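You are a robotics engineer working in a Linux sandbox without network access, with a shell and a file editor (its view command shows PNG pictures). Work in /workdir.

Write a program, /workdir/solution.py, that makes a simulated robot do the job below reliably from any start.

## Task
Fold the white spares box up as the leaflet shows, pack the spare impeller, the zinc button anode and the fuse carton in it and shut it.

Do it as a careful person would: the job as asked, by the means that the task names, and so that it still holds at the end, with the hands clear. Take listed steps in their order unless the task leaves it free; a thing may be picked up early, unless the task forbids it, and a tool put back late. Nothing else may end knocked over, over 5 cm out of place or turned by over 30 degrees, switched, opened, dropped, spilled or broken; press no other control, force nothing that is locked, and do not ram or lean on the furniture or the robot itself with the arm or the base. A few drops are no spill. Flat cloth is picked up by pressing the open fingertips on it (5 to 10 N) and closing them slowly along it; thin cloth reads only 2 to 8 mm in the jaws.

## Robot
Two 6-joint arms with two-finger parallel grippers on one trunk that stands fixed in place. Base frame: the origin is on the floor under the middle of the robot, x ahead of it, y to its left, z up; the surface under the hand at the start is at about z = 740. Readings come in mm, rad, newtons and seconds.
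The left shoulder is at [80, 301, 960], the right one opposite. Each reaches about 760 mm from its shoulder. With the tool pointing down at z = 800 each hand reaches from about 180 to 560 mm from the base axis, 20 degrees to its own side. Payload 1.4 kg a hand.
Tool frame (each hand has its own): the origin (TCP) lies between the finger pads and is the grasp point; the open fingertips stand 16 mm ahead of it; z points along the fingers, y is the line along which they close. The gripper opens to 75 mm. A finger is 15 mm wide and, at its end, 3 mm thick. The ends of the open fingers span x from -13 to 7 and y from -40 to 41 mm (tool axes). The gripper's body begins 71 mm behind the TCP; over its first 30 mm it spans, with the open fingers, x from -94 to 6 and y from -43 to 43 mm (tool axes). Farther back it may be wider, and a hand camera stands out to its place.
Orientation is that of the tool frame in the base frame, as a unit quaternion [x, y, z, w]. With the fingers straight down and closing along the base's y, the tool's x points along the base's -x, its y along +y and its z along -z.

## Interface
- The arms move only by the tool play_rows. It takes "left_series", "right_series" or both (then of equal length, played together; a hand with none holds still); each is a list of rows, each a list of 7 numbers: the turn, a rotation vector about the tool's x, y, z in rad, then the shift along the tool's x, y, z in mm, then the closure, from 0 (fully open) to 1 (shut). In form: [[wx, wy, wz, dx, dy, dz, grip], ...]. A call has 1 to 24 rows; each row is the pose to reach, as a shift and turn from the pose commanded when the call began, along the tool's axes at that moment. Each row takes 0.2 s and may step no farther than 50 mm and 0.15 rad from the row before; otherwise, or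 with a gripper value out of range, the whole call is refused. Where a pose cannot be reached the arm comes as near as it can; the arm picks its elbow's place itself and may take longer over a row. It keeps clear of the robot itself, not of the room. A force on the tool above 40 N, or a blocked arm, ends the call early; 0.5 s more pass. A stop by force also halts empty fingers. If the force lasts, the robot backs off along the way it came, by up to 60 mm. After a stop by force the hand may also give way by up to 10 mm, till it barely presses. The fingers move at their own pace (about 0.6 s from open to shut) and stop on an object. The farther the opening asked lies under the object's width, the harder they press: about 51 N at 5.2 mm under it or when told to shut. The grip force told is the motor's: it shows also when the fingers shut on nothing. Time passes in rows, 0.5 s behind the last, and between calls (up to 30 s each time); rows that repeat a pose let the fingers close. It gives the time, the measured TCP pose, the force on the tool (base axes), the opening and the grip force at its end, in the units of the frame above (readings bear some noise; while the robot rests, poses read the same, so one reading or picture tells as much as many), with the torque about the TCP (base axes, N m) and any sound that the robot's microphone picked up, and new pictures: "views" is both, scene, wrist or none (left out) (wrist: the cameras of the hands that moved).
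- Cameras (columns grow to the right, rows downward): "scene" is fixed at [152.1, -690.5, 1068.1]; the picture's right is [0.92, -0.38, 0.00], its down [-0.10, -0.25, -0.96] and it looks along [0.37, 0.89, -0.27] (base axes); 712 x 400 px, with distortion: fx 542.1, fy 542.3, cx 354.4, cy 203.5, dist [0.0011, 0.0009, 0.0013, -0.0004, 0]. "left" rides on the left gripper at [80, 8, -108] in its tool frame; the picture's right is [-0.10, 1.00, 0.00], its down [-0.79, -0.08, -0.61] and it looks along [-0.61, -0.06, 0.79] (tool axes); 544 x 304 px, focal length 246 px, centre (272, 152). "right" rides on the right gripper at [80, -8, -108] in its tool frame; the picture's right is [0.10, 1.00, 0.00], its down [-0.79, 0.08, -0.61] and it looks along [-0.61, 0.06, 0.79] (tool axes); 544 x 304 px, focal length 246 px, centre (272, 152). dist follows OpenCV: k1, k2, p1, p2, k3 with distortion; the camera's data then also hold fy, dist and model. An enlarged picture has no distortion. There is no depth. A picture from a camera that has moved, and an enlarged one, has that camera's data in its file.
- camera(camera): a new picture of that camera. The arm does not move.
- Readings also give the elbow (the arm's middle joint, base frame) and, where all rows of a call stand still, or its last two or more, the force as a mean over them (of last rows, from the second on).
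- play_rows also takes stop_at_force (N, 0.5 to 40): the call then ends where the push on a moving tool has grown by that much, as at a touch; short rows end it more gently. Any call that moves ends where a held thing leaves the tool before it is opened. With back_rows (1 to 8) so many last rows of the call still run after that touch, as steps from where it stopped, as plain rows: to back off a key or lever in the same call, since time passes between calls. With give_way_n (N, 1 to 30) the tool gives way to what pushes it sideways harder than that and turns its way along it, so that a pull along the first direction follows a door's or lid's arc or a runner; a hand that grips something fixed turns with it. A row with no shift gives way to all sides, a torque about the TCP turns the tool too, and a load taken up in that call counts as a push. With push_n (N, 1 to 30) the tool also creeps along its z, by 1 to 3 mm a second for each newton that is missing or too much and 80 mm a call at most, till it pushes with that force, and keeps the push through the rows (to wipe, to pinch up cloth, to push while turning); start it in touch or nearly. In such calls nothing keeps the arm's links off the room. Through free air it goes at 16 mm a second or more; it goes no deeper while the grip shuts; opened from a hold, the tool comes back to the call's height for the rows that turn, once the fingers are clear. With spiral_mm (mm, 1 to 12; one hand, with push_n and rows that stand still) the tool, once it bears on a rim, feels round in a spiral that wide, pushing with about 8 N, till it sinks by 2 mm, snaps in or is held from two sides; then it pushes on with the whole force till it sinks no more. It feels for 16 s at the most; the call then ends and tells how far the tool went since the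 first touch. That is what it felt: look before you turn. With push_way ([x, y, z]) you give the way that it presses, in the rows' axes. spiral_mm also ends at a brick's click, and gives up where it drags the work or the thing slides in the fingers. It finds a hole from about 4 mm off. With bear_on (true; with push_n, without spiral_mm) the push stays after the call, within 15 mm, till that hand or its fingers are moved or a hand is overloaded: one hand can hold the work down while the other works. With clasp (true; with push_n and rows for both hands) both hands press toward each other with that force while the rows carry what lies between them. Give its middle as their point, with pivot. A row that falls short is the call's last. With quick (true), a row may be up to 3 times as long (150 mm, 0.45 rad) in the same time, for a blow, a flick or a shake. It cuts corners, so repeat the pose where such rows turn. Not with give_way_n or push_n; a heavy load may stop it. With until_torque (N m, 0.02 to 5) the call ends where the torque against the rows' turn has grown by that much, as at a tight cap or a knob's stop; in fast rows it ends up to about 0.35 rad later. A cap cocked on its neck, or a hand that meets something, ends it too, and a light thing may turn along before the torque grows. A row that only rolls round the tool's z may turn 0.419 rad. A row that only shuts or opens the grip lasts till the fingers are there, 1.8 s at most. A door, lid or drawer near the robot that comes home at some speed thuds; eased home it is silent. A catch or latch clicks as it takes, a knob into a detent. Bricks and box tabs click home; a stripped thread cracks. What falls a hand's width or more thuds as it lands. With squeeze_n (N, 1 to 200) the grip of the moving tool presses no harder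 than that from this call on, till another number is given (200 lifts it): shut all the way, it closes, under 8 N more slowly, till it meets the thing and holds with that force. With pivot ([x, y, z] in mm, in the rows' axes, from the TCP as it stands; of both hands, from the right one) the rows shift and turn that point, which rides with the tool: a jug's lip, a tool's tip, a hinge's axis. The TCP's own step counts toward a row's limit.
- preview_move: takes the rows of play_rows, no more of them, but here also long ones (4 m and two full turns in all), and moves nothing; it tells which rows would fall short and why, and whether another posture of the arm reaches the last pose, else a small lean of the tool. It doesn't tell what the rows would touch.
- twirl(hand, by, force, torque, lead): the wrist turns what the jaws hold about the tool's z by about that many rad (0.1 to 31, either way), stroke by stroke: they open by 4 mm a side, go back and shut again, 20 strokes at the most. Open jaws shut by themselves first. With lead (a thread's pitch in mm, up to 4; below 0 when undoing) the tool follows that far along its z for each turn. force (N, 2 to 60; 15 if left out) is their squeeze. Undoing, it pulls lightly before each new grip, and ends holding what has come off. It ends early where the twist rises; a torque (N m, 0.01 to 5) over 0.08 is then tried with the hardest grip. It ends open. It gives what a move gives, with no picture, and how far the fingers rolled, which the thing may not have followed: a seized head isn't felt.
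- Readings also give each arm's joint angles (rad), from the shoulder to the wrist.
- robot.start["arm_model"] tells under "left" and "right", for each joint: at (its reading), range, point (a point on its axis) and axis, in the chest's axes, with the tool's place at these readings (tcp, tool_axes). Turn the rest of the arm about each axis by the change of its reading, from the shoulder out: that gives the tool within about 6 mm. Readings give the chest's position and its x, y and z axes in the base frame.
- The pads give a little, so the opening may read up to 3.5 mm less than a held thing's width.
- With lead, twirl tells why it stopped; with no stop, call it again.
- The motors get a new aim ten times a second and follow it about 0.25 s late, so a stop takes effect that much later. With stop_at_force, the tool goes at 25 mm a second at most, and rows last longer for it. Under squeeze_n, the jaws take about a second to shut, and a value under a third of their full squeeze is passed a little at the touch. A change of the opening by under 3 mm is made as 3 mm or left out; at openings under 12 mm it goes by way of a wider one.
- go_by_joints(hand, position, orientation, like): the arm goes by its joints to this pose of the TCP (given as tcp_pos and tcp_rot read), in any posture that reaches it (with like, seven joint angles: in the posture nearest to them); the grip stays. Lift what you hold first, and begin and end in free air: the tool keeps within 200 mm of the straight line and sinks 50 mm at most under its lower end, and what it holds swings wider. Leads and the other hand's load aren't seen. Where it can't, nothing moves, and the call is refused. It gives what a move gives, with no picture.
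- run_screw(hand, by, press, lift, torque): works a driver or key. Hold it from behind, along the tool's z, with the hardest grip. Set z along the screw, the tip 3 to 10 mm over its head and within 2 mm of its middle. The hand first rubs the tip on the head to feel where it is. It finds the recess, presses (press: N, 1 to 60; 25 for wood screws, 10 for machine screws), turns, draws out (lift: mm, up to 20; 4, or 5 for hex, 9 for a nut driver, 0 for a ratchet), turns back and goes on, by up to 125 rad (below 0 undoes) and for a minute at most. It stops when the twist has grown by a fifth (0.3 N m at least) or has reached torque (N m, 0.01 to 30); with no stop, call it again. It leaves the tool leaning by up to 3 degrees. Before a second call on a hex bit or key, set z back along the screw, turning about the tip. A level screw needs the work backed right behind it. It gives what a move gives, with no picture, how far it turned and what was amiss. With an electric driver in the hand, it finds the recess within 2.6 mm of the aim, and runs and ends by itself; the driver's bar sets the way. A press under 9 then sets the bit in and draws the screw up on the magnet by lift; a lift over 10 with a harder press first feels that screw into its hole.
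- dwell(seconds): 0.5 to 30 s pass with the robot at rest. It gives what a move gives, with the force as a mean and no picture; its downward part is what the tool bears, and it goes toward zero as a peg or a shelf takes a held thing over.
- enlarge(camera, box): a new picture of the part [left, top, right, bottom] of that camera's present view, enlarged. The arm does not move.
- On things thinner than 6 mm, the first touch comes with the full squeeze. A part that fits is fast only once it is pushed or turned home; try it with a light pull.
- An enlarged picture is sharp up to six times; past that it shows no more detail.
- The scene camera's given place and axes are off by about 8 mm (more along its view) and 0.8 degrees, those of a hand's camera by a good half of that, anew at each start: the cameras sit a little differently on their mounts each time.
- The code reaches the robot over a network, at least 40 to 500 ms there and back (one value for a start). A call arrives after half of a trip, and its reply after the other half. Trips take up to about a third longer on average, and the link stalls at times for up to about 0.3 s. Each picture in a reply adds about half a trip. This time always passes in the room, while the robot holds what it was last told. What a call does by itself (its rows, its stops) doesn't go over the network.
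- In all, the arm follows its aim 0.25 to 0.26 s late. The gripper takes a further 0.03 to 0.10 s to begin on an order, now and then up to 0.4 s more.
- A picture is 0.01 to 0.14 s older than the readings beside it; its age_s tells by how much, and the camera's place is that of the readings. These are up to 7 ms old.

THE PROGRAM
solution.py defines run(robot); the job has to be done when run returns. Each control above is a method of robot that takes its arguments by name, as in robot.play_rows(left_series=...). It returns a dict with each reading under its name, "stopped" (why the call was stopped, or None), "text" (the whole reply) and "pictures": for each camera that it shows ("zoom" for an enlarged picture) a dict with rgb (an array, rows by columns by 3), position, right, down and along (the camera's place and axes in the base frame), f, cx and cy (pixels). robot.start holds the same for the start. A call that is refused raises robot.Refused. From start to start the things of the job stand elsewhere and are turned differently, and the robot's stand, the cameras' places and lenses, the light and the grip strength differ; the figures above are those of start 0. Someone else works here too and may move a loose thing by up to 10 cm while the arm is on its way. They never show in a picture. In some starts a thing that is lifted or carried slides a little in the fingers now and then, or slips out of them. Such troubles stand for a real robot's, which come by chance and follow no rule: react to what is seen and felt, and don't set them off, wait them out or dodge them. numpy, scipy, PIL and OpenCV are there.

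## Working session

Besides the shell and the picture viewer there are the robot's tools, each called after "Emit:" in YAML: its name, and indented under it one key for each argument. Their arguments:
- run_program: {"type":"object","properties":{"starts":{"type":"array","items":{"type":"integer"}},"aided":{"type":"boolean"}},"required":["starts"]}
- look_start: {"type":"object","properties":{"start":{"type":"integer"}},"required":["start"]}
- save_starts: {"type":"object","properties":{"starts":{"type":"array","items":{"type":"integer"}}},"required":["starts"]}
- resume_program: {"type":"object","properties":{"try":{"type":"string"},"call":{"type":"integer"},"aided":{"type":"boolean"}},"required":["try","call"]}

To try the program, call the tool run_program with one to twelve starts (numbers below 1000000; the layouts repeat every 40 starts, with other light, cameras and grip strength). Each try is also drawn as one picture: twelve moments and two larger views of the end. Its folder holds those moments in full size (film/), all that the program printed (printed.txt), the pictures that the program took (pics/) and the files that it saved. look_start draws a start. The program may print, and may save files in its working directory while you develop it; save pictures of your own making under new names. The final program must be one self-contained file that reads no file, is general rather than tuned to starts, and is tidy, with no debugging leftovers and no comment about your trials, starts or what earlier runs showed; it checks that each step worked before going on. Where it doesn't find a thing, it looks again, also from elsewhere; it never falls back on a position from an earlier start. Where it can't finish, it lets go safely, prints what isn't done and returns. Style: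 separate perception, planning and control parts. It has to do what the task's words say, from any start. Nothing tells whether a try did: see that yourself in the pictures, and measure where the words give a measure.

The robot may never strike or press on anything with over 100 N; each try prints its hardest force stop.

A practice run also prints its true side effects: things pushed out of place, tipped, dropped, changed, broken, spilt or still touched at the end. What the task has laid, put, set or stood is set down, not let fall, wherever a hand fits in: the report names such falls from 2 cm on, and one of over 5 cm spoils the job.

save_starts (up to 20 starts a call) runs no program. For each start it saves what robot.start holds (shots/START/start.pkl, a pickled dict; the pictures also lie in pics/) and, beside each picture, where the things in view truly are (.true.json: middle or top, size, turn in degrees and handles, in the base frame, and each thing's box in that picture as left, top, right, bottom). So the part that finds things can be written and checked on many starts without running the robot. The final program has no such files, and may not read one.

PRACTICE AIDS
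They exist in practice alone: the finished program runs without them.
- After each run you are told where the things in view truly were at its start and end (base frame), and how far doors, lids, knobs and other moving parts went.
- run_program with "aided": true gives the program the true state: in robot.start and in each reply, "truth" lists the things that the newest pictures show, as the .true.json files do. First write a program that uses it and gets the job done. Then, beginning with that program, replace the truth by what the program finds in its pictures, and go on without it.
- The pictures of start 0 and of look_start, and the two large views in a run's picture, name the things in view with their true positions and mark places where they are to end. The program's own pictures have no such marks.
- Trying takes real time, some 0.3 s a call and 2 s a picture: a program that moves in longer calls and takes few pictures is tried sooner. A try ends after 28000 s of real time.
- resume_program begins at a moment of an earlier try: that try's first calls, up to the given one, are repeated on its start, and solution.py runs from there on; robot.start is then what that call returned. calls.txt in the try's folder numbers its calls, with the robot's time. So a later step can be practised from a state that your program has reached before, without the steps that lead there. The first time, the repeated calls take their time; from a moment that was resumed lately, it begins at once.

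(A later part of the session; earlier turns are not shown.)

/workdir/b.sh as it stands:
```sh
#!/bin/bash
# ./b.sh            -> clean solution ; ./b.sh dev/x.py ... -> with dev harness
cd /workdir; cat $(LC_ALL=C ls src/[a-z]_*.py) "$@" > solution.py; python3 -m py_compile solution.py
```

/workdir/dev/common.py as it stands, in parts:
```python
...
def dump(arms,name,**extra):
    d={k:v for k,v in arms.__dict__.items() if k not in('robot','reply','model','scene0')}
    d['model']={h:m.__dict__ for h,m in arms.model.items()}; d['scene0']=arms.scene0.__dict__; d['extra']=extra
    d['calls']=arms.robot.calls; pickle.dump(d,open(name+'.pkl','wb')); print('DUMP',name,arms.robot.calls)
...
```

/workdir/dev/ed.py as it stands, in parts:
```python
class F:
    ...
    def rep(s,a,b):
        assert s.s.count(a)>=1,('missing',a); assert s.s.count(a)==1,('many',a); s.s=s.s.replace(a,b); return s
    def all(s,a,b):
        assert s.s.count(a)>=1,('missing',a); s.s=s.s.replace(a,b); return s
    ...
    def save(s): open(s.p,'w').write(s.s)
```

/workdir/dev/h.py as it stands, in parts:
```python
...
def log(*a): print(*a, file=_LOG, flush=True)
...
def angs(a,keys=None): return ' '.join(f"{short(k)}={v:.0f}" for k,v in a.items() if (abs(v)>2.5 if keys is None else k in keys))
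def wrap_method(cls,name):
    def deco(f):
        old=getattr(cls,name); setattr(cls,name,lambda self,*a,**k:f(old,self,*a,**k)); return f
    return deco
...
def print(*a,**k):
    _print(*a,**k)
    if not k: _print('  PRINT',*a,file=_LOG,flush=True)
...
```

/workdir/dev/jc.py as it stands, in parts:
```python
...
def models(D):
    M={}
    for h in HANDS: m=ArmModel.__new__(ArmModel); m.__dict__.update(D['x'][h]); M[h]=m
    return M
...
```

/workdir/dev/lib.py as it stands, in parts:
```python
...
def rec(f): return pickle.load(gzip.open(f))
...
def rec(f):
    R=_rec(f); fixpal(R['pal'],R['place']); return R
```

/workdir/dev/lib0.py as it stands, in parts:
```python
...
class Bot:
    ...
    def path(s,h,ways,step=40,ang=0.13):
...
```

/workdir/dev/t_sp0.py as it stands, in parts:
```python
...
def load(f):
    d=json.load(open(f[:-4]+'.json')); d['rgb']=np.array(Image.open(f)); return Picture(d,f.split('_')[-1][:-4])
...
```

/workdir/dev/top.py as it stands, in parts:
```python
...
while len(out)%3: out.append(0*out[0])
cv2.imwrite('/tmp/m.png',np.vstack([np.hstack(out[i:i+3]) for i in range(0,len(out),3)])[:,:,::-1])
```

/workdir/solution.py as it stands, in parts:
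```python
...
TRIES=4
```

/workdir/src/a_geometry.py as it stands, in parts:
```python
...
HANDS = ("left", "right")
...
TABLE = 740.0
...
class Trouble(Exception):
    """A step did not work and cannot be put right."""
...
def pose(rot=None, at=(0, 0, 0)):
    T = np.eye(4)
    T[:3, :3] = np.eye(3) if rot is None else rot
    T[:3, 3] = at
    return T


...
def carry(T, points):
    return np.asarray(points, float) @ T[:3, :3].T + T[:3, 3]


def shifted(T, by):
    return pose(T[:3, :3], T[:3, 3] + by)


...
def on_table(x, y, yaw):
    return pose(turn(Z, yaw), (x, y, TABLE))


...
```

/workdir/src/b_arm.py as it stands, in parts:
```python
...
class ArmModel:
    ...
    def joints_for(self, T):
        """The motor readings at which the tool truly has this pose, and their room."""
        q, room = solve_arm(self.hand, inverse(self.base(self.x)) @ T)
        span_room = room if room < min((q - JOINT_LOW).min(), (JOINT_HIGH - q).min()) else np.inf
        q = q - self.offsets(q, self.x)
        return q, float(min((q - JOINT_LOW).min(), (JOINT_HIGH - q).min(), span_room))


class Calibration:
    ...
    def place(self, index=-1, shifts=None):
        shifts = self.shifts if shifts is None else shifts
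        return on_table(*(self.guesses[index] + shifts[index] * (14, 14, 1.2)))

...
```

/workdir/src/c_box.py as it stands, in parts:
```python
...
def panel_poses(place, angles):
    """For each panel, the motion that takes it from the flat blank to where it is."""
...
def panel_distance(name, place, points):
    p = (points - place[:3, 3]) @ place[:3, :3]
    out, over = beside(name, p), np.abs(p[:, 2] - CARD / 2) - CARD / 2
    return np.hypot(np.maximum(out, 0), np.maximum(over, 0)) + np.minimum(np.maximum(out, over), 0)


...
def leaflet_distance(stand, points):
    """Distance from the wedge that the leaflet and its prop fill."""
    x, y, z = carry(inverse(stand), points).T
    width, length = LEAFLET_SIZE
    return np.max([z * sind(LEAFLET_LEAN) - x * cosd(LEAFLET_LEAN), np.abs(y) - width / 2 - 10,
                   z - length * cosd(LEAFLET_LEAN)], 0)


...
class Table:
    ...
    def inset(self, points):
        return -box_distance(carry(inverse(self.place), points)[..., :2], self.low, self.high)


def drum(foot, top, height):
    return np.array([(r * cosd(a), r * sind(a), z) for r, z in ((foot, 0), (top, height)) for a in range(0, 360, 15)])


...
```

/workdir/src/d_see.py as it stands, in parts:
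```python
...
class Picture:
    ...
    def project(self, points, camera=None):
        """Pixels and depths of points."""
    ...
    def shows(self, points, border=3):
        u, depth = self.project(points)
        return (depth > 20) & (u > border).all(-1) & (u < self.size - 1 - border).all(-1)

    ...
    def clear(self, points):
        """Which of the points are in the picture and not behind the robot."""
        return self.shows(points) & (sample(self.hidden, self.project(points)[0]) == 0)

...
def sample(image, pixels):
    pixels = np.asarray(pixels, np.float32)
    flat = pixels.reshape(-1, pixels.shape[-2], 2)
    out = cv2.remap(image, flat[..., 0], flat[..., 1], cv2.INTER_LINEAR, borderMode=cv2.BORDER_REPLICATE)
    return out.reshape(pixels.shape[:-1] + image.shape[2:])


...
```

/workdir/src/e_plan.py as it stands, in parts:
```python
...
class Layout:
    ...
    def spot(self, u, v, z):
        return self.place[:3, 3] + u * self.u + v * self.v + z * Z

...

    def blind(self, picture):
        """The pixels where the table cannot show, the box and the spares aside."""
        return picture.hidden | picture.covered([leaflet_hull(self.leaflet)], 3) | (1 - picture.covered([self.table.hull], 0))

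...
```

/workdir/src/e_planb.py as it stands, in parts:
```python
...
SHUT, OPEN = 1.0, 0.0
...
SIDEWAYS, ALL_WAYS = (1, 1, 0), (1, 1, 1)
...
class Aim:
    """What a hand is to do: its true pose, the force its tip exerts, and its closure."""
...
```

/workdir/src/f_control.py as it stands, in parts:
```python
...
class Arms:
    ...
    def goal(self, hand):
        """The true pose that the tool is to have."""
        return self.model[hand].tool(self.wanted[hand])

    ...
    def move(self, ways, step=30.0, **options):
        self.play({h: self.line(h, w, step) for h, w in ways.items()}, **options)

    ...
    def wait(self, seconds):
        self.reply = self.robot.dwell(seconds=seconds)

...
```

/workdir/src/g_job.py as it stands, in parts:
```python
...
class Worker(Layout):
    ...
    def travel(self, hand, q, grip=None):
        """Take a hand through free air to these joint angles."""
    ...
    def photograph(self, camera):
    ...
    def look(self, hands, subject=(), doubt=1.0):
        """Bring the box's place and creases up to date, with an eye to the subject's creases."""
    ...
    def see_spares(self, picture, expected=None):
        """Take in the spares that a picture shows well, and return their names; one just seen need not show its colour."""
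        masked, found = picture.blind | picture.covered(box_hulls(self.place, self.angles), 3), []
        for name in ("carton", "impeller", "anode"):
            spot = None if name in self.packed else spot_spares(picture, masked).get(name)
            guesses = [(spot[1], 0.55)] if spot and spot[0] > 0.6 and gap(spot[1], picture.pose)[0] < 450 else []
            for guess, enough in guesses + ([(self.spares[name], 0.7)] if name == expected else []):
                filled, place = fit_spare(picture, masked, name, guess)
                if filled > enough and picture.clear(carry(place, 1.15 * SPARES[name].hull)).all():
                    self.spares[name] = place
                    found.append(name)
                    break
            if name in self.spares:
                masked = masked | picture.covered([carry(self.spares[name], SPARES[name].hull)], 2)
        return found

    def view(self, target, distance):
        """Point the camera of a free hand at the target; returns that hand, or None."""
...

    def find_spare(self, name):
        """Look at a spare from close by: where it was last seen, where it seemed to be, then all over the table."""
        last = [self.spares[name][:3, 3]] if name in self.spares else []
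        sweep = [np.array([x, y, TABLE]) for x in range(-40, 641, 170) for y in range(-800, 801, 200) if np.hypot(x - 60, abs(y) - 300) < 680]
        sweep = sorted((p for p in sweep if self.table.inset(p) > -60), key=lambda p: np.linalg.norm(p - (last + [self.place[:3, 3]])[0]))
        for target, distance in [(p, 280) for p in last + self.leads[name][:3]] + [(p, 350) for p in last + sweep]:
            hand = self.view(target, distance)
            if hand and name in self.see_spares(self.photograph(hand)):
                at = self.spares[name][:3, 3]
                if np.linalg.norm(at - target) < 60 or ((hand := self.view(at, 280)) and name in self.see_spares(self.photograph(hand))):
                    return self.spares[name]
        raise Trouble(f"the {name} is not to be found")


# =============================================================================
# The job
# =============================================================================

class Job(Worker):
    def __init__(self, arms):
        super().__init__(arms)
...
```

```bash
cd /workdir && python3 - <<'E'
import glob,re,collections
R=collections.defaultdict(lambda:[0,0,[]])
for d in sorted(glob.glob('runs/0[7-9][0-9]_start*')):
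    n=int(d.split('/')[1][:3]); s=int(d.split('start')[1])
    try: L=open(d+'/log.txt').read().split('\n')
    except: continue
    for i,l in enumerate(L):
        m=re.match(r"  grasp (\w+) \d+ \('(\w+)', '(.*?)', (\d+), '->', '(.*?)', ([\d.]+)",l)
        if m:
            slip=any('left the tool' in x or 'not in the jaws' in x for x in L[i+1:i+4])
            r=R[(m[1],int(m[4]))]; r[0]+=1; r[1]+=slip
            if slip: r[2].append((n,s,m[6]))
for k in sorted(R): print(k,R[k])
E
sed -n 117,150p runs/092_start217/log.txt | cut -c1-170; grep -n "SPARES =" -B12 -A8 src/c_box.py
```

```text
('anode', 0) [45, 0, []]
('anode', 10) [1, 0, []]
('anode', 20) [2, 0, []]
('anode', 28) [1, 1, [(90, 180, '47.3')]]
('anode', 30) [6, 0, []]
('anode', 41) [21, 4, [(73, 88, '46.8'), (92, 208, '47.0'), (92, 217, '46.8'), (92, 233, '46.4')]]
('anode', 50) [2, 0, []]
('carton', 0) [31, 1, [(90, 180, '44.7')]]
('carton', 10) [34, 1, [(90, 161, '44.8')]]
('carton', 12) [1, 0, []]
('carton', 20) [16, 0, []]
('carton', 30) [2, 0, []]
('impeller', 0) [30, 0, []]
('impeller', 10) [6, 0, []]
('impeller', 12) [1, 0, []]
('impeller', 20) [15, 0, []]
('impeller', 30) [6, 0, []]
STAGE 17 pack the anode call 413 clock 1152 16:42:01
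  spares 416 l anode(320,502,0.0) err[1.2 3.3]
  spares 421 l anode(327,496,0.0) err[ 8.7 -2.2]
   felt table 423 [-2.1 -1.6  1.9] [ 3.6  0.6 -8.4]
  grasp anode 425 ('left', '(314,499,167.8)', 41, '->', '(436,-144,83.4)', 46.8)
   TEXT 426 heard: thud
   TEXT 426 stopped in row 11 (left hand): the held thing left the tool; the commanded pose is now the measured one
  PRINT A try failed, as stopped in row 11 (left hand): the held thing left the tool; the commanded pose is now the measured one
  look 432 l1 (401,-119,-6.5) mis 0.77 d0.8  [2s] err(-0.3,-1.4,0.2) lid:9/4
  spares 434 l anode(450,236,0.0) err[ 4.8 -2.6]
  spares 436 l anode(448,237,0.0) err[ 3.3 -1.6]
  spares 438 l anode(448,238,0.0) err[ 3.3 -0.1]
  spares 440 l anode(474,234,0.0) err[29.3 -5.1]
  spares 445 l anode(471,234,0.0) err[25.8 -5.1]
   felt table 447 [-5.4  0.6 -0.8] [ 4.4 -0.5 -8.6]
  grasp anode 449 ('left', '(466,234,170.9)', 41, '->', '(436,-143,83.5)', 43.7)
  glance 455 mis 8.25 [39.9  1.3]
  look 459 l1 (401,-119,-6.3) mis 0.81 d0.8  [2s] err(0.4,-1.3,0.4) lid:9/4
  saved 17 459
STAGE 18 pack the carton call 459 clock 1238 16:43:00
  spares 461 r carton(426,-374,99.8) err[0.7 0.4]
  spares 468 r carton(427,-379,98.3) err[ 1.7 -4.6]
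   felt table 470 [-2.2 -1.5  1.5] [ 0.7 -0.1 -7.2]
  grasp carton 472 ('right', '(426,-374,98.3)', 10, '->', '(400,-88,173.7)', 44.6)
  glance 477 mis 1.21 [2.9 0.1]
  look 481 r1 (401,-119,-6.7) mis 0.79 d0.8  [2s] err(-0.2,-1.2,0.0) 
  saved 18 481
STAGE 19 shut the box call 481 clock 1283 16:43:30
  look 486 l2 (402,-118,-6.5) mis 0.76 d0.6 b=28 lid=4 flap=74 [5s] err(0.9,-0.1,0.3) b:28/28 lid:4/4 flap:74/73
  script stop_in_front 486-491 w0.0
  script crease_lid 491-501 w0.0
  script straddle_lid 501-507 w74.4
  script leave_stop 507-508 w0.0
  script tuck_flap 508-520 w0.0
151-        self.hull = carry(self.place, box_surface((*self.low, -1), (*self.high, 0), 40))
152-
153-    def inset(self, points):
154-        return -box_distance(carry(inverse(self.place), points)[..., :2], self.low, self.high)
155-
156-
157-def drum(foot, top, height):
158-    return np.array([(r * cosd(a), r * sind(a), z) for r, z in ((foot, 0), (top, height)) for a in range(0, 360, 15)])
159-
160-
161-# hull: standing on the origin; width: what the jaws read on it; slot: its place (u, v) in the box.
162-Spare = collections.namedtuple("Spare", "hull colour radius width squeeze slot")
163:SPARES = {"impeller": Spare(drum(24, 24, 22), "dark", 26, 49, 20, (-38, 27)),
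164-          "anode": Spare(drum(23, 19, 20) + 2 * Z, "grey", 24, 47, 40, (38, 27)),
165-          "carton": Spare(box_surface((-37.5, -22.5, 0), (37.5, 22.5, 20), 80), "yellow", 44, 45, 14, (0, -31))}
```

```bash
cd /workdir && cat > /tmp/a.py <<'E'
import sys; sys.path.insert(0,'/workdir/dev')
from lib import *
import re
for d in sorted(glob.glob('runs/09[02]_start*')):
    try: L=open(d+'/log.txt').read().split('\n'); S=pickle.load(open(d+'/sent.pkl','rb'))
    except: continue
    for i,l in enumerate(L):
        m=re.match(r"  grasp (anode) (\d+) \('(\w+)', '(.*?)', (\d+), '->', '(.*?)', ([\d.]+)",l)
        if m and int(m[5])>0:
            c=int(m[2]); h=m[3]; slip=any('left the tool' in x for x in L[i+1:i+4])
            r=[(cc,st[h]) for cc,st,hs in S if c-1<=cc<=c+5]
            print(d[-3:],m[5],'SLIP' if slip else '    ',' '.join(f"{s[3]:.1f}@{s[0][2,3]-740:.0f}" for cc,s in r), 'dist',round(np.linalg.norm(r[1][1][0][:2,3]-r[2][1][0][:2,3])))
E
python3 /tmp/a.py
```

```text
163 41      47.0@17 47.0@40 47.0@73 47.0@77 47.0@84 47.0@83 dist 468
180 28 SLIP 47.3@19 47.3@50 0.0@54 0.0@96 75.1@88 75.1@107 dist 93
183 50      47.2@13 47.2@18 47.2@35 47.2@48 47.2@49 47.2@50 47.2@15 dist 278
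198 10      47.2@17 47.2@45 47.2@84 47.2@83 47.2@84 47.2@85 dist 351
208 41 SLIP 47.0@19 47.0@44 8.9@133 31.1@163 31.1@163 75.1@99 dist 218
208 41      47.0@19 47.0@44 47.0@71 47.0@84 47.0@84 47.0@78 dist 556
209 41      46.9@16 46.9@41 46.9@210 46.9@67 46.9@74 46.9@87 46.9@87 dist 445
214 41      46.7@15 46.7@43 46.7@41 46.7@50 46.7@51 46.7@55 46.7@15 dist 101
215 41      46.4@17 46.4@39 46.4@68 46.4@72 46.4@86 46.4@87 dist 513
216 41      46.8@16 46.8@38 46.8@212 46.8@68 46.8@76 46.8@84 46.8@85 dist 415
217 41 SLIP 46.8@20 46.8@49 22.9@177 45.0@207 45.0@207 75.0@106 dist 293
217 41      44.0@17 43.7@48 43.4@283 43.4@81 43.4@82 43.4@78 43.4@81 dist 256
221 41      47.1@18 47.1@42 47.1@217 47.1@67 47.1@73 47.1@88 47.1@90 dist 426
222 30      46.9@17 46.9@41 46.9@264 46.9@70 46.9@78 46.9@83 46.9@98 dist 227
233 41 SLIP 46.4@15 46.4@24 1.1@99 23.1@132 23.1@132 75.0@110 dist 126
233 30      47.2@16 47.2@45 47.2@84 47.2@86 47.2@87 47.2@89 dist 324
```

View /workdir/runs/092_start217/film.png

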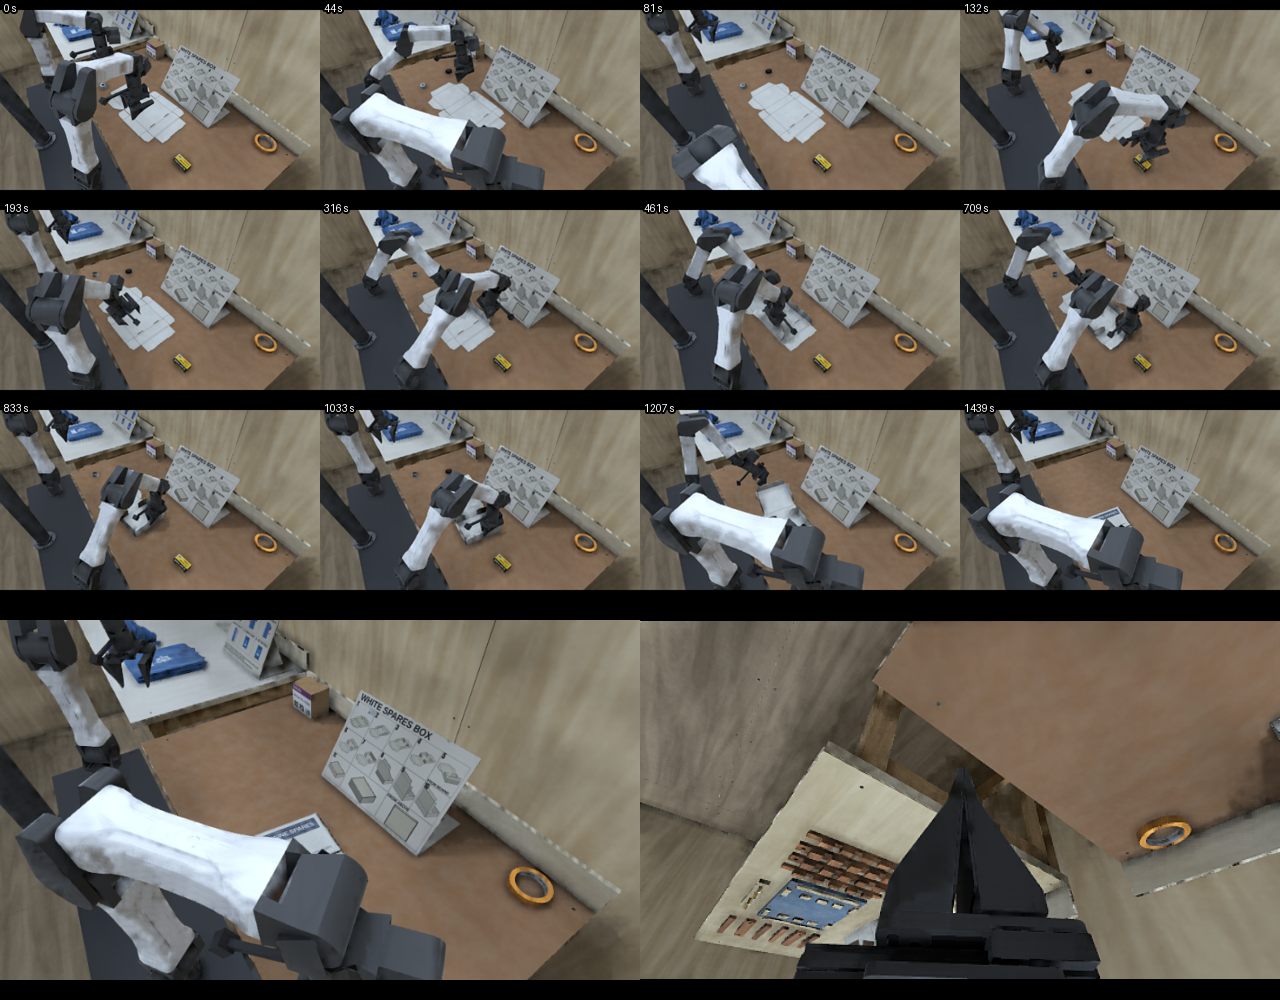

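```bash
cd /workdir && cat > /tmp/a.py <<'E'
import sys; sys.path.insert(0,'/workdir/dev')
from lib import *
ims=[]
for f in sorted(glob.glob('runs/092_start229/spare*.gz')):
    R=rec(f); p=R['pic']; t=R['true'].get('carton')
    px=p.project(np.array([[56,-462,750.]]))[0][0]
    print(f[-11:-7],p.camera,p.pose[:3,3].round(),t and t[0].round(),px.round(),p.clear(np.array([[56,-462,750.]])),p.blind[int(np.clip(px[1],0,303)),int(np.clip(px[0],0,543))])
    if 0<px[0]<544 and 0<px[1]<304:
        im=p.rgb[:,:,::-1].copy(); im[p.blind>0]//=2; cv2.circle(im,tuple(px.astype(int)),25,(0,0,255),1); cv2.putText(im,f[-11:-7],(5,20),0,.7,(0,255,0),2); ims.append(im)
ims=ims[:6]; ims+=[ims[0]*0]*(-len(ims)%2)
cv2.imwrite('/tmp/m.png',np.vstack([np.hstack(ims[i:i+2]) for i in range(0,len(ims),2)]))
E
python3 /tmp/a.py
```

```text
0056 right [ 185. -628.  915.] [  64. -462.  750.] [ -5888. -61764.] [False] 0
0058 right [ 196. -261. 1066.] [  64. -462.  750.] [ 114. -327.] [False] 0
0062 left [353. -47. 970.] [  64. -462.  750.] [358. 182.] [False] 1
0066 right [ 280. -265. 1021.] [  64. -462.  750.] [-2293. -9041.] [False] 0
0068 right [ 182. -371. 1067.] [  64. -462.  750.] [136. -92.] [False] 0
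0070 right [ 238. -100. 1064.] [  64. -462.  750.] [  133. -1254.] [False] 0
0072 right [ 272. -369. 1021.] [  64. -462.  750.] [ -208. -1200.] [False] 0
0075 right [394. -96. 942.] [  64. -462.  750.] [705. -71.] [False] 1
0077 right [ 321. -131. 1021.] [  64. -462.  750.] [ -15094. -121196.] [False] 1
0079 right [ 380. -263.  964.] [  64. -462.  750.] [-23456. -93201.] [False] 1
0081 right [ 213. -516. 1066.] [  64. -462.  750.] [ 181. -176.] [False] 0
0083 right [ 374. -369.  959.] [  64. -462.  750.] [-27053. -84904.] [False] 0
0085 right [ 412. -134.  962.] [  64. -462.  750.] [ -18083. -107509.] [False] 1
0087 left [ 197.  263. 1072.] [  64. -462.  750.] [-158.  172.] [False] 0
0090 right [  87. -488. 1064.] [  64. -462.  750.] [249. -14.] [False] 0
0092 right [ 303. -494. 1021.] [  64. -462.  750.] [ -282. -1898.] [False] 0
0094 left [ 280.  265. 1030.] [  64. -462.  750.] [-578.  -39.] [False] 0
0096 right [ -18. -479. 1068.] [  64. -462.  750.] [332. -13.] [False] 0
0098 left [377. 261. 968.] [  64. -462.  750.] [-193405.  -57734.] [False] 0
0100 right [ 200. -626. 1023.] [  64. -462.  750.] [  117. -1346.] [False] 0
0102 right [  84. -605. 1023.] [  64. -462.  750.] [ 301. -562.] [False] 0
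0104 left [ 269.  369. 1031.] [  64. -462.  750.] [-195664. -104953.] [False] 0
0106 right [ -19. -597. 1022.] [  64. -462.  750.] [ 425. -533.] [False] 0
0108 left [369. 370. 971.] [  64. -462.  750.] [-198688.  -92116.] [False] 0
```

View /tmp/m.png

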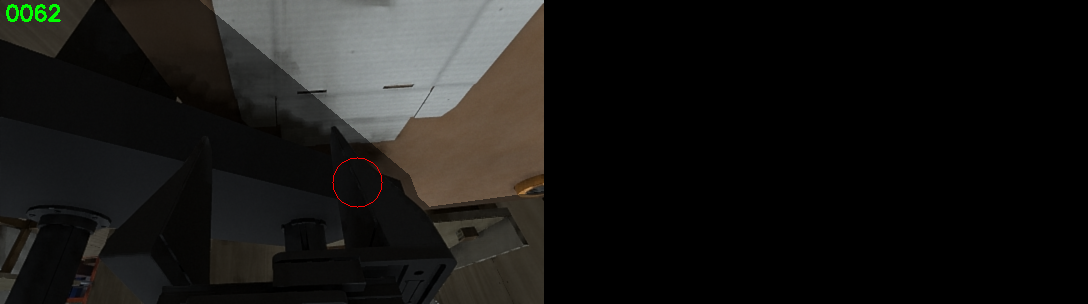

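```bash
cd /workdir && sed -n 1,75p src/d_see.py; sed -n 120,165p src/c_box.py
```

```text
# =============================================================================
# Perception
# =============================================================================

SEEN_TIPS = np.array([[6.0, -39.2, 15.0], [6.0, 39.2, 15.0]])


class Picture:
    """A picture and the pose of its camera (x right, y down, z along the view)."""

    def __init__(self, data, camera):
        self.camera, self.rgb = camera, np.ascontiguousarray(data["rgb"][..., :3])
        rot = Rotation.from_matrix(np.column_stack([data["right"], data["down"], data["along"]]))
        self.pose = pose(rot.as_matrix(), data["position"])
        self.focal = np.array([data["f"], data.get("fy", data["f"])], float)
        self.centre = np.array([data["cx"], data["cy"]], float)
        self.dist = np.array(data.get("dist", np.zeros(5)), float)
        self.size = np.array(self.rgb.shape[1::-1])
        self.joints = self.classes = None
        # Masks: where the robot is, and where for any reason the table cannot show.
        self.hidden = self.blind = np.zeros(self.rgb.shape[:2], np.uint8)

    def project(self, points, camera=None):
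        """Pixels and depths of points."""
        camera = self.pose if camera is None else camera
        d = (np.asarray(points, float) - camera[:3, 3]) @ camera[:3, :3]
        u = d[..., :2] / np.maximum(d[..., 2:], 1.0)
        if self.dist.any():
            k1, k2, p1, p2 = self.dist[:4]
            x, y = u[..., 0], u[..., 1]
            r = np.minimum(x * x + y * y, 2.0)
            k = 1 + k1 * r + k2 * r * r
            u = np.stack([x * k + 2 * p1 * x * y + p2 * (r + 2 * x * x),
                          y * k + p1 * (r + 2 * y * y) + 2 * p2 * x * y], -1)
        return u * self.focal + self.centre, d[..., 2]

    def shows(self, points, border=3):
        u, depth = self.project(points)
        return (depth > 20) & (u > border).all(-1) & (u < self.size - 1 - border).all(-1)

    def outline(self, points):
        """The outline in the picture of the convex body with these points, as far as it is before the camera."""
        u, depth = self.project(points)
        u = np.clip(u[depth > 15], -3000, 3000)
        return cv2.convexHull(u.astype(np.int32)) if len(u) > 2 else None

    def covered(self, hulls, grow):
        """The pixels in and near these bodies."""
        mask = np.zeros_like(self.hidden)
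        for outline in map(self.outline, hulls):
            if outline is not None:
                cv2.fillConvexPoly(mask, outline, 1)
        return cv2.dilate(mask, np.ones((2 * grow + 1,) * 2, np.uint8))

    def clear(self, points):
        """Which of the points are in the picture and not behind the robot."""
        return self.shows(points) & (sample(self.hidden, self.project(points)[0]) == 0)

    def on_level(self, pixels, z):
        """The points at height z that these pixels show."""
        u = (np.asarray(pixels, float) - self.centre) / self.focal
        rays = np.concatenate([u, np.ones_like(u[..., :1])], -1) @ self.pose[:3, :3].T
        return self.pose[:3, 3] + rays * (z - self.pose[2, 3]) / rays[..., 2:]


def sample(image, pixels):
    pixels = np.asarray(pixels, np.float32)
    flat = pixels.reshape(-1, pixels.shape[-2], 2)
    out = cv2.remap(image, flat[..., 0], flat[..., 1], cv2.INTER_LINEAR, borderMode=cv2.BORDER_REPLICATE)
    return out.reshape(pixels.shape[:-1] + image.shape[2:])


def balanced(rgb):
    """The picture without its colour cast: what is brightest in it is taken to be white."""
    level = rgb.min(-1)
BLANK_RIM, EDGES = make_blank_rim(), make_edges()


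# =============================================================================
# Models of the other things
# =============================================================================

LEAFLET_SIZE, LEAFLET_LEAN = (420.0, 297.0), 30.0


def leaflet_distance(stand, points):
    """Distance from the wedge that the leaflet and its prop fill."""
    x, y, z = carry(inverse(stand), points).T
    width, length = LEAFLET_SIZE
    return np.max([z * sind(LEAFLET_LEAN) - x * cosd(LEAFLET_LEAN), np.abs(y) - width / 2 - 10,
                   z - length * cosd(LEAFLET_LEAN)], 0)


def leaflet_hull(stand):
    width, length = LEAFLET_SIZE
    sheet = box_surface((-8, -width / 2 - 10, 0), (0, width / 2 + 10, length + 10), 30) @ turn(Y, LEAFLET_LEAN).T
    return carry(stand, np.vstack([sheet, sheet * (1.2, 1, 0)]))


class Table:
    """The table's top: a rectangle with these limits along axes that are turned by yaw."""

    DEPTH, WIDTH = 640.0, 1300.0

    def __init__(self, yaw, near, right):
        self.place, self.low, self.high = on_table(0, 0, yaw), np.array([near, right]), np.array([near + self.DEPTH, right + self.WIDTH])
        self.hull = carry(self.place, box_surface((*self.low, -1), (*self.high, 0), 40))

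    def inset(self, points):
        return -box_distance(carry(inverse(self.place), points)[..., :2], self.low, self.high)


def drum(foot, top, height):
    return np.array([(r * cosd(a), r * sind(a), z) for r, z in ((foot, 0), (top, height)) for a in range(0, 360, 15)])


# hull: standing on the origin; width: what the jaws read on it; slot: its place (u, v) in the box.
Spare = collections.namedtuple("Spare", "hull colour radius width squeeze slot")
SPARES = {"impeller": Spare(drum(24, 24, 22), "dark", 26, 49, 20, (-38, 27)),
          "anode": Spare(drum(23, 19, 20) + 2 * Z, "grey", 24, 47, 40, (38, 27)),
          "carton": Spare(box_surface((-37.5, -22.5, 0), (37.5, 22.5, 20), 80), "yellow", 44, 45, 14, (0, -31))}
```

```bash
cd /workdir && python3 - <<'E'
import sys; sys.path.insert(0,'dev')
from ed import F
s=open('src/g_job.py').read()
a=s.index('    def find_spare(self, name):'); b=s.index('        raise Trouble(f"the {name} is not to be found")')
s=s[:a]+'''    def find_spare(self, name):
        """Look at a spare from close by: where it was last seen, where it seemed to be, then wherever the table has shown least."""
        likely = ([self.spares[name][:3, 3]] if name in self.spares else []) + self.leads[name][:3]
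        points = self.open_table()
        away, looks = np.linalg.norm(points - (likely + [self.place[:3, 3]])[0], axis=1), np.zeros(len(points))
        if name in self.spares:
            likely.insert(1, likely[0] + 1e-3)
        while likely or looks.min() < 2:
            k = np.argmin(away + 300 * looks + 1e4 * (looks >= 2))
            target, distance = (likely.pop(0), 280) if likely else (points[k], 350 - 80 * looks[k])
            shown = np.linalg.norm(points - target, axis=1) < 60
            if hand := self.view(target, distance):
                picture = self.photograph(hand)
                shown |= picture.shows_table(points)
                if name in self.see_spares(picture):
                    at = self.spares[name][:3, 3]
                    if np.linalg.norm(at - target) < 60 or not (hand := self.view(at, 280)) or name in self.see_spares(self.photograph(hand)):
                        return self.spares[name]
            looks += shown
'''+s[b:]
s=s.replace('''        if name in self.spares:
            likely.insert(1, likely[0] + 1e-3)
''','').replace("likely = ([self.spares[name][:3, 3]] if name in self.spares else []) + self.leads[name][:3]","likely = [self.spares[name][:3, 3]] if name in self.spares else self.leads[name][:3]")
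open('src/g_job.py','w').write(s)
F('src/d_see.py').rep('''    def on_level(self''','''    def shows_table(self, points):
        """Which of these points of the table are near the camera and have enough table in view around them for a spare to show."""
        around = points[:, None] + drum(40, 40, 0)[:24:3]
        plain = self.shows(around) & (sample(self.blind, self.project(around)[0]) == 0)
        return plain.all(1) & (np.linalg.norm(points - self.pose[:3, 3], axis=1) < 430)

    def on_level(self''').save()
F('src/e_plan.py').rep('''    def blind(self, picture):''','''    def open_table(self):
        """Points all over the part of the table where a spare could be picked up."""
        points = np.array([(x, y, TABLE) for x in range(-100, 741, 50) for y in range(-900, 901, 50) if np.hypot(x - 60, abs(y) - 300) < 690])
        off_card = np.min([panel_distance(name, P, points) for name, P in panel_poses(self.place, self.angles).items()], 0) > 10
        return points[off_card & (self.table.inset(points) > -10) & (leaflet_distance(self.leaflet, points) > 15)]

    def blind(self, picture):''').save()
E
python3 - <<'E'
import sys; sys.path.insert(0,'/workdir/dev')
from lib import *
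R=pickle.load(open('/workdir/real.pkl','rb')); print(R.keys()); k=list(R)[0]; print(R[k][1])
L=pickle.load(open('/workdir/layouts.pkl','rb'))
R[29]=(L[29]['L'],(-44,125.6,-567),{'impeller':on_table(310,36,0),'anode':on_table(572,-13,0),'carton':on_table(56,-462,118)})
pickle.dump(R,open('/workdir/real.pkl','wb'))
E
python3 dev/mock2.py 29; grep -n "def panel_distance" -A8 src/c_box.py
```

```text
29 nodata 0s c1  {}
79:def panel_distance(name, place, points):
80-    p = (points - place[:3, 3]) @ place[:3, :3]
81-    out, over = beside(name, p), np.abs(p[:, 2] - CARD / 2) - CARD / 2
82-    return np.hypot(np.maximum(out, 0), np.maximum(over, 0)) + np.minimum(np.maximum(out, over), 0)
83-
84-
85-def edge_samples(outline, step):
86-    """Points along an outline, and the outward normals there."""
87-    points, normals = [], []Traceback (most recent call last):
  File "<stdin>", line 3, in <module>
FileNotFoundError: [Errno 2] No such file or directory: '/workdir/real.pkl'
```

```bash
cd /workdir && python3 - <<'E'
import sys; sys.path.insert(0,'/workdir/dev')
from lib import *
R={}
L=pickle.load(open('/workdir/layouts.pkl','rb'))
R[29]=(L[29]['L'],(-44,125.6,-567),{'impeller':on_table(310,36,0),'anode':on_table(572,-13,0),'carton':on_table(56,-462,118)})
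pickle.dump(R,open('/workdir/real.pkl','wb'))
E
sed -i 's/    def photograph(j,c): return .*/    def photograph(j,c): return type("P",(),{"pose":j.arms.at(c)@j.models[c].mount,"shows_table":lambda s,p:np.zeros(len(p),bool)})()/' dev/mock2.py; python3 dev/mock2.py 29
```

```text
A try failed, as the carton had to be moved first
29 ok 21s c296 t376,8=22 i[310,,36]>[,400,-440] a[572,-13]>[560,280] c[,,56,-462]>[,,60,-600] {'3:arm': -19, '4:arm': -30, '5:arm': -36, '6:arm': -11, '7:arm': -25, '8:arm': -11, '9:arm': -20, '11:arm': -36, '12:arm': -17, '18:beam': -24}
```

```bash
cd /workdir && grep -H "saved 1[567] " runs/092_start{209,216,215,222,221}/log.txt; grep -H "  grasp" runs/092_start{209,216,215,222,221}/log.txt | tail -22
cat > dev/r.py <<'E'
RESUME=[('092_start209',16),('092_start215',15),('092_start216',17)]; TRIES=1
DROP={'anode':-220,'impeller':-230,'carton':-200}
@wrap_method(Worker,'go_to')
def _goto(old,j,hand,T,grip=None):
    c=j.arms.carried
    if not c or j.load[hand].size==0 or np.linalg.norm(T[:2,3]-j.place[:2,3])>90: return old(j,hand,T,grip)
    v=DROP[c.name]; A=shifted(T,(j.spot(10,v,0)-T[:3,3])*SIDEWAYS); A[2,3]=TABLE+205
    q,room=j.models[hand].joints_for(A); log('drop pose',room)
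    j.travel(hand,q,grip); j.arms.move({hand:[Aim(j.arms.goal(hand),grip=OPEN)]*6}); j.arms.wait(2)
    j.arms.carried=None; j.load[hand]=np.zeros((0,3)); t=j.arms.robot.truth
    for h in HANDS:
        for k in range(2):
            try: j.look([h],('back','lid','flap'))
            except Hitch as e: log('hitch',e)
            j.see_spares(j.photograph(h))
            it=t.items[c.name]; D=carry(t.W,it[0])-j.place[:3,3]; log('ITEM',c.name,'u,v,z',D@j.u,D@j.v,D[2],'yaw',it[1],'tilt',it[2],angs(t.ang,('back','lid','flap','wing+','wing-')))
    raise Trouble('dropped')
E
./b.sh dev/h.py dev/r.py
```

```text
runs/092_start209/log.txt:  saved 15 412
runs/092_start209/log.txt:  saved 16 439
runs/092_start209/log.txt:  saved 17 461
runs/092_start216/log.txt:  saved 15 414
runs/092_start216/log.txt:  saved 16 442
runs/092_start216/log.txt:  saved 17 463
runs/092_start215/log.txt:  saved 15 385
runs/092_start215/log.txt:  saved 16 437
runs/092_start215/log.txt:  saved 17 456
runs/092_start222/log.txt:  saved 15 401
runs/092_start222/log.txt:  saved 16 427
runs/092_start222/log.txt:  saved 17 448
runs/092_start221/log.txt:  saved 15 493
runs/092_start221/log.txt:  saved 16 520
runs/092_start221/log.txt:  saved 17 542
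runs/092_start209/log.txt:  grasp impeller 429 ('left', '(457,510,-151.9)', 20, '->', '(362,-139,84.9)', 46.1)
runs/092_start209/log.txt:  grasp anode 451 ('left', '(354,541,-115.8)', 41, '->', '(437,-144,83.4)', 46.9)
runs/092_start209/log.txt:  grasp carton 474 ('right', '(437,-378,168.0)', 10, '->', '(400,-90,173.3)', 44.5)
runs/092_start216/log.txt:  grasp carton 63 ('right', '(307,-164,-162.8)', 0, '->', '(357,-379,165.1)', 44.8)
runs/092_start216/log.txt:  grasp anode 78 ('left', '(300,390,-134.5)', 0, '->', '(457,519,-151.2)', 47.2)
runs/092_start216/log.txt:  grasp impeller 432 ('left', '(317,527,-113.6)', 20, '->', '(357,-140,84.6)', 48.8)
runs/092_start216/log.txt:  grasp anode 453 ('left', '(455,517,-151.2)', 41, '->', '(435,-144,83.7)', 46.8)
runs/092_start216/log.txt:  grasp carton 476 ('right', '(356,-375,165.0)', 10, '->', '(398,-91,173.3)', 44.8)
runs/092_start215/log.txt:  grasp anode 76 ('left', '(441,289,-131.4)', 0, '->', '(497,379,-169.7)', 46.8)
runs/092_start215/log.txt:  grasp impeller 392 None
runs/092_start215/log.txt:  grasp impeller 403 ('left', '(247,409,-124.9)', 12, '->', '(299,479,-143.1)', 45.6)
runs/092_start215/log.txt:  grasp impeller 427 ('left', '(301,481,-118.1)', 20, '->', '(362,-138,83.9)', 48.8)
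runs/092_start215/log.txt:  grasp anode 447 ('left', '(495,375,-170.1)', 41, '->', '(437,-144,83.9)', 46.4)
runs/092_start215/log.txt:  grasp carton 468 ('right', '(346,-368,74.2)', 10, '->', '(401,-90,173.7)', 45.2)
runs/092_start222/log.txt:  grasp impeller 69 ('left', '(374,269,174.2)', 0, '->', '(477,419,-164.1)', 47.7)
runs/092_start222/log.txt:  grasp impeller 418 ('left', '(473,417,-164.2)', 20, '->', '(375,-99,84.1)', 47.7)
runs/092_start222/log.txt:  grasp anode 438 ('left', '(563,285,178.2)', 30, '->', '(450,-107,83.7)', 46.9)
runs/092_start222/log.txt:  grasp carton 460 ('right', '(457,-413,144.0)', 10, '->', '(414,-51,173.7)', 44.6)
runs/092_start221/log.txt:  grasp anode 68 ('left', '(413,494,-151.3)', 0, '->', '(418,578,-142.1)', 47.1)
runs/092_start221/log.txt:  grasp impeller 511 ('left', '(640,420,-168.1)', 30, '->', '(404,-104,84.4)', 48.1)
runs/092_start221/log.txt:  grasp anode 532 ('left', '(414,575,-142.1)', 41, '->', '(480,-102,90.0)', 47.1)
runs/092_start221/log.txt:  grasp carton 567 ('right', '(582,-280,159.0)', 10, '->', '(438,-53,179.7)', 44.6)
```

```bash
cd /workdir && grep -H "saved 17 " runs/092_start207/log.txt; sed -i "s/('092_start216',17)/('092_start207',17)/; s/^DROP=/\nDROP=/" dev/r.py; ./b.sh dev/h.py dev/r.py
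```

```text
runs/092_start207/log.txt:  saved 17 455
```

Emit:
resume_program:
  try: "092_start209"
  call: 439
  aided: true

```text
start 209: the program ran to its end; ended at 1451 s after 47 calls; force stops 0; side effects: spares anode was dropped, not set down; zinc button anode was let fall 15 cm into its place; picture: runs/093_start209/film.png
truly, at the start (base frame, mm): white spares box middle [391.0, 144.0, 741.0], turned 19.0 degrees; spare impeller middle [457.0, 510.0, 751.0], turned 47.0 degrees; white spares box inside top [390.0, 146.0, 743.0], turned 19.0 degrees; zinc button anode middle [359.0, 543.0, 750.0], turned -155.0 degrees; fuse carton middle [440.0, -245.0, 750.0], turned 153.0 degrees; white spares box left front ear middle [309.0, 7.0, 741.0], turned to -0.0 degrees (shut 90.0, open 0.0); white spares box lid flap middle [293.0, 422.0, 741.0], turned to 0.0 degrees (shut 90.0, open 0.0); white spares box lid middle [324.0, 334.0, 741.0], turned to 0.0 degrees (shut 90.0, open 0.0); white spares box left side middle [275.0, 103.0, 741.0], turned to 0.0 degrees (shut 90.0, open 0.0); white spares box left lid wing middle [217.0, 300.0, 741.0], turned to 0.0 degrees (shut 90.0, open 0.0); white spares box right lid wing middle [429.0, 374.0, 741.0], turned to 0.0 degrees (shut 90.0, open 0.0); white spares box back wall middle [357.0, 241.0, 741.0], turned to -0.0 degrees (shut 90.0, open 0.0); white spares box front wall middle [425.0, 47.0, 741.0], turned to -0.0 degrees (shut 90.0, open 0.0); white spares box wall top middle [435.0, 18.0, 741.0], turned to -0.0 degrees (shut 90.0, open 0.0); white spares box left back ear middle [241.0, 200.0, 741.0], turned to 0.0 degrees (shut 90.0, open 0.0); white spares box inner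 wall middle [445.0, -9.0, 741.0], turned to -0.0 degrees (shut 90.0, open 0.0)
truly, at the end (base frame, mm): white spares box middle [404.0, -122.0, 741.0], turned -7.0 degrees; spare impeller middle [362.0, -136.0, 754.0], turned -76.0 degrees; white spares box inside top [405.0, -120.0, 743.0], turned -7.0 degrees; zinc button anode middle [436.0, 104.0, 753.0], turned -81.0 degrees; fuse carton middle [440.0, -377.0, 750.0], turned 168.0 degrees; white spares box left back ear middle [346.0, -40.0, 768.0], turned to 86.4 degrees (shut 90.0, open 0.0); white spares box left side middle [308.0, -111.0, 768.0], turned to 89.2 degrees (shut 90.0, open 0.0); white spares box left lid wing middle [336.0, 92.0, 762.0], turned to 89.7 degrees (shut 90.0, open 0.0); white spares box back wall middle [416.0, -19.0, 741.0], turned to -0.0 degrees (shut 90.0, open 0.0); white spares box right back ear middle [480.0, -55.0, 768.0], turned to 86.4 degrees (shut 90.0, open 0.0); white spares box lid middle [427.0, 78.0, 741.0], turned to 0.0 degrees (shut 90.0, open 0.0); white spares box wall top middle [396.0, -195.0, 795.0], turned to 87.0 degrees (shut 90.0, open 0.0); white spares box inner wall middle [396.0, -191.0, 769.0], turned to 92.2 degrees (shut 90.0, open 0.0); white spares box front wall middle [395.0, -198.0, 768.0], turned to 89.5 degrees (shut 90.0, open 0.0); white spares box right side middle [501.0, -133.0, 768.0], turned to 89.2 degrees (shut 90.0, open 0.0); white spares box lid flap middle [436.0, 156.0, 763.0], turned to 72.1 degrees (shut 90.0, open 0.0)
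truly, parts that move: white spares box left front ear turns from 90 (shut) to 0 (open) degrees: -0 at the start, -27.9 to 147 on the way, 89.6 at the end; white spares box lid flap turns from 90 (shut) to 0 (open) degrees: 0 at the start, -14.4 to 122.8 on the way, 72.1 at the end; white spares box lid turns from 90 (shut) to 0 (open) degrees: 0 at the start, -0.2 to 12.3 on the way, 0 at the end; white spares box left side turns from 90 (shut) to 0 (open) degrees: 0 at the start, 0 to 146.2 on the way, 89.2 at the end; white spares box left lid wing turns from 90 (shut) to 0 (open) degrees: 0 at the start, 0 to 150.2 on the way, 89.7 at the end; white spares box right lid wing turns from 90 (shut) to 0 (open) degrees: 0 at the start, 0 to 148.7 on the way, 88.7 at the end; white spares box back wall turns from 90 (shut) to 0 (open) degrees: -0 at the start, -1 to 38.9 on the way, -0 at the end; white spares box front wall turns from 90 (shut) to 0 (open) degrees: -0 at the start, -0.1 to 90.5 on the way, 89.5 at the end
FAILED pack the anode 486 Trouble('dropped')
```

Emit:
resume_program:
  try: "092_start215"
  call: 385
  aided: true

```text
start 215: the program ran to its end; ended at 1217 s after 23 calls; force stops 0; side effects: none; picture: runs/094_start215/film.png
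truly, at the start (base frame, mm): white spares box middle [313.0, 9.0, 741.0], turned -2.0 degrees; spare impeller middle [251.0, 411.0, 751.0], turned 81.0 degrees; white spares box inside top [313.0, 11.0, 743.0], turned -2.0 degrees; zinc button anode middle [447.0, 291.0, 750.0], turned 150.0 degrees; fuse carton middle [347.0, -368.0, 750.0], turned 78.0 degrees; white spares box front wall middle [309.0, -94.0, 741.0], turned to -0.0 degrees (shut 90.0, open 0.0); white spares box wall top middle [308.0, -124.0, 741.0], turned to -0.0 degrees (shut 90.0, open 0.0); white spares box left front ear middle [186.0, -88.0, 741.0], turned to -0.0 degrees (shut 90.0, open 0.0); white spares box back wall middle [317.0, 112.0, 741.0], turned to -0.0 degrees (shut 90.0, open 0.0); white spares box inner wall middle [307.0, -153.0, 741.0], turned to -0.0 degrees (shut 90.0, open 0.0); white spares box lid middle [321.0, 210.0, 741.0], turned to 0.0 degrees (shut 90.0, open 0.0); white spares box left side middle [190.0, 14.0, 741.0], turned to 0.0 degrees (shut 90.0, open 0.0); white spares box left lid wing middle [209.0, 218.0, 741.0], turned to 0.0 degrees (shut 90.0, open 0.0); white spares box left back ear middle [194.0, 116.0, 741.0], turned to 0.0 degrees (shut 90.0, open 0.0); white spares box right front ear middle [432.0, -98.0, 741.0], turned to -0.0 degrees (shut 90.0, open 0.0); white spares box right lid wing middle [433.0, 209.0, 741.0], turned to 0.0 degrees (shut 90.0, open 0.0)
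truly, at the end (base frame, mm): white spares box middle [404.0, -119.0, 741.0], turned -6.0 degrees; spare impeller middle [305.0, 482.0, 751.0], turned 62.0 degrees; white spares box inside top [405.0, -117.0, 743.0], turned -6.0 degrees; zinc button anode middle [505.0, 379.0, 750.0], turned 112.0 degrees; fuse carton middle [347.0, -368.0, 750.0], turned 78.0 degrees; white spares box wall top middle [396.0, -192.0, 795.0], turned to 87.9 degrees (shut 90.0, open 0.0); white spares box inner wall middle [397.0, -188.0, 769.0], turned to 91.3 degrees (shut 90.0, open 0.0); white spares box front wall middle [396.0, -195.0, 768.0], turned to 89.5 degrees (shut 90.0, open 0.0); white spares box left side middle [308.0, -108.0, 768.0], turned to 89.2 degrees (shut 90.0, open 0.0); white spares box right side middle [501.0, -130.0, 768.0], turned to 89.2 degrees (shut 90.0, open 0.0); white spares box left back ear middle [346.0, -37.0, 768.0], turned to 86.8 degrees (shut 90.0, open 0.0); white spares box right back ear middle [480.0, -52.0, 768.0], turned to 86.3 degrees (shut 90.0, open 0.0); white spares box back wall middle [416.0, -18.0, 752.0], turned to 22.9 degrees (shut 90.0, open 0.0); white spares box lid middle [425.0, 63.0, 805.0], turned to 14.0 degrees (shut 90.0, open 0.0); white spares box left lid wing middle [332.0, 63.0, 823.0], turned to 89.0 degrees (shut 90.0, open 0.0); white spares box right lid wing middle [515.0, 43.0, 823.0], turned to 89.2 degrees (shut 90.0, open 0.0)
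truly, parts that move: white spares box front wall turns from 90 (shut) to 0 (open) degrees: -0 at the start, -0.1 to 90.5 on the way, 89.5 at the end; white spares box wall top turns from 90 (shut) to 0 (open) degrees: -0 at the start, -0 to 98 on the way, 87.9 at the end; white spares box left front ear turns from 90 (shut) to 0 (open) degrees: -0 at the start, -30.7 to 144.5 on the way, 89.6 at the end; white spares box back wall turns from 90 (shut) to 0 (open) degrees: -0 at the start, -1.2 to 38.7 on the way, 22.9 at the end; white spares box inner wall turns from 90 (shut) to 0 (open) degrees: -0 at the start, -0.1 to 110.3 on the way, 91.3 at the end; white spares box lid turns from 90 (shut) to 0 (open) degrees: 0 at the start, -0.7 to 17 on the way, 14 at the end; white spares box left side turns from 90 (shut) to 0 (open) degrees: 0 at the start, 0 to 147.2 on the way, 89.2 at the end; white spares box left lid wing turns from 90 (shut) to 0 (open) degrees: 0 at the start, 0 to 149.3 on the way, 89 at the end
A try failed, as the impeller had to be moved first
FAILED pack the impeller 408 Trouble('all tries have failed')
```

```bash
cd /workdir; cut -c1-200 runs/093_start209/log.txt | tail -32 | head -24; sed -i "s/TRIES=1/TRIES=2/" dev/r.py; ./b.sh dev/h.py dev/r.py; ls runs | tail -3
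```

```text
  grasp anode 450 ('left', '(356,541,-115.8)', 41, '->', '(437,-144,83.4)', 47.1)
drop pose 0.48545491039779853
  look 462 l4 (403,-116,-3.7) mis 2.42 d0.4 b=19 lid=12 flap=89 [23s] err(-0.4,5.2,2.8) b:19/-0 lid:12/0 flap:89/72 bE+:91/86 w+:101/89
  spares 463 l
ITEM anode u,v,z 16.92412539821623 -222.18551585906434 13.0 yaw -81.0 tilt 180 b=-0 lid=0 flap=72 w+=89 w-=90
  look 471 l4 (403,-120,-3.5) mis 2.94 d0.4 b=6 lid=23 flap=88 [27s] err(-0.5,1.1,3.0) b:6/-0 lid:23/0 flap:88/72 bE+:91/86 w+:110/89 w-:86/90
  spares 472 l
ITEM anode u,v,z 18.10972030328106 -226.26526888431147 13.0 yaw -81.0 tilt 180 b=-0 lid=0 flap=72 w+=89 w-=90
  look 482 r4 (401,-120,-6.0) mis 2.24 d0.4 b=-6 lid=29 flap=93 [26s] err(-1.7,1.4,0.5) b:-6/-0 lid:29/0 flap:93/72 bE+:90/86 w+:114/89 bE-:92/86
  spares 483 r
ITEM anode u,v,z 9.389379925926406 -226.64650182120297 13.0 yaw -81.0 tilt 180 b=-0 lid=0 flap=72 w+=89 w-=90
  look 485 r1 (401,-122,-6.1) mis 1.44 d0.9 b=-7 lid=17 flap=95 [3s] err(-2.0,-0.2,0.5) b:-7/-0 lid:17/0 w-:98/90
  spares 486 r
ITEM anode u,v,z 9.647874057225776 -228.18919376565495 13.0 yaw -81.0 tilt 180 b=-0 lid=0 flap=72 w+=89 w-=90
  PRINT FAILED pack the anode 486 Trouble('dropped')
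FAILED pack the anode ,TRIES)
                                                                                                             ~~~~~~~~~~~^^^^^^^^^^^^^^
  File "solution.py", line 2524, in persist
    return action(again)
  File "solution.py", line 2773, in <lambda>
    yield f"pack the {name}", lambda again, name=name: name in self.packed or self.pack(name)
                                                                              ~~~~~~~~~^^^^^^
  File "solution.py", line 2703, in pack
    self.go_to(hand, before_putting(transfer.put))
092_start239
093_start209
094_start215
```

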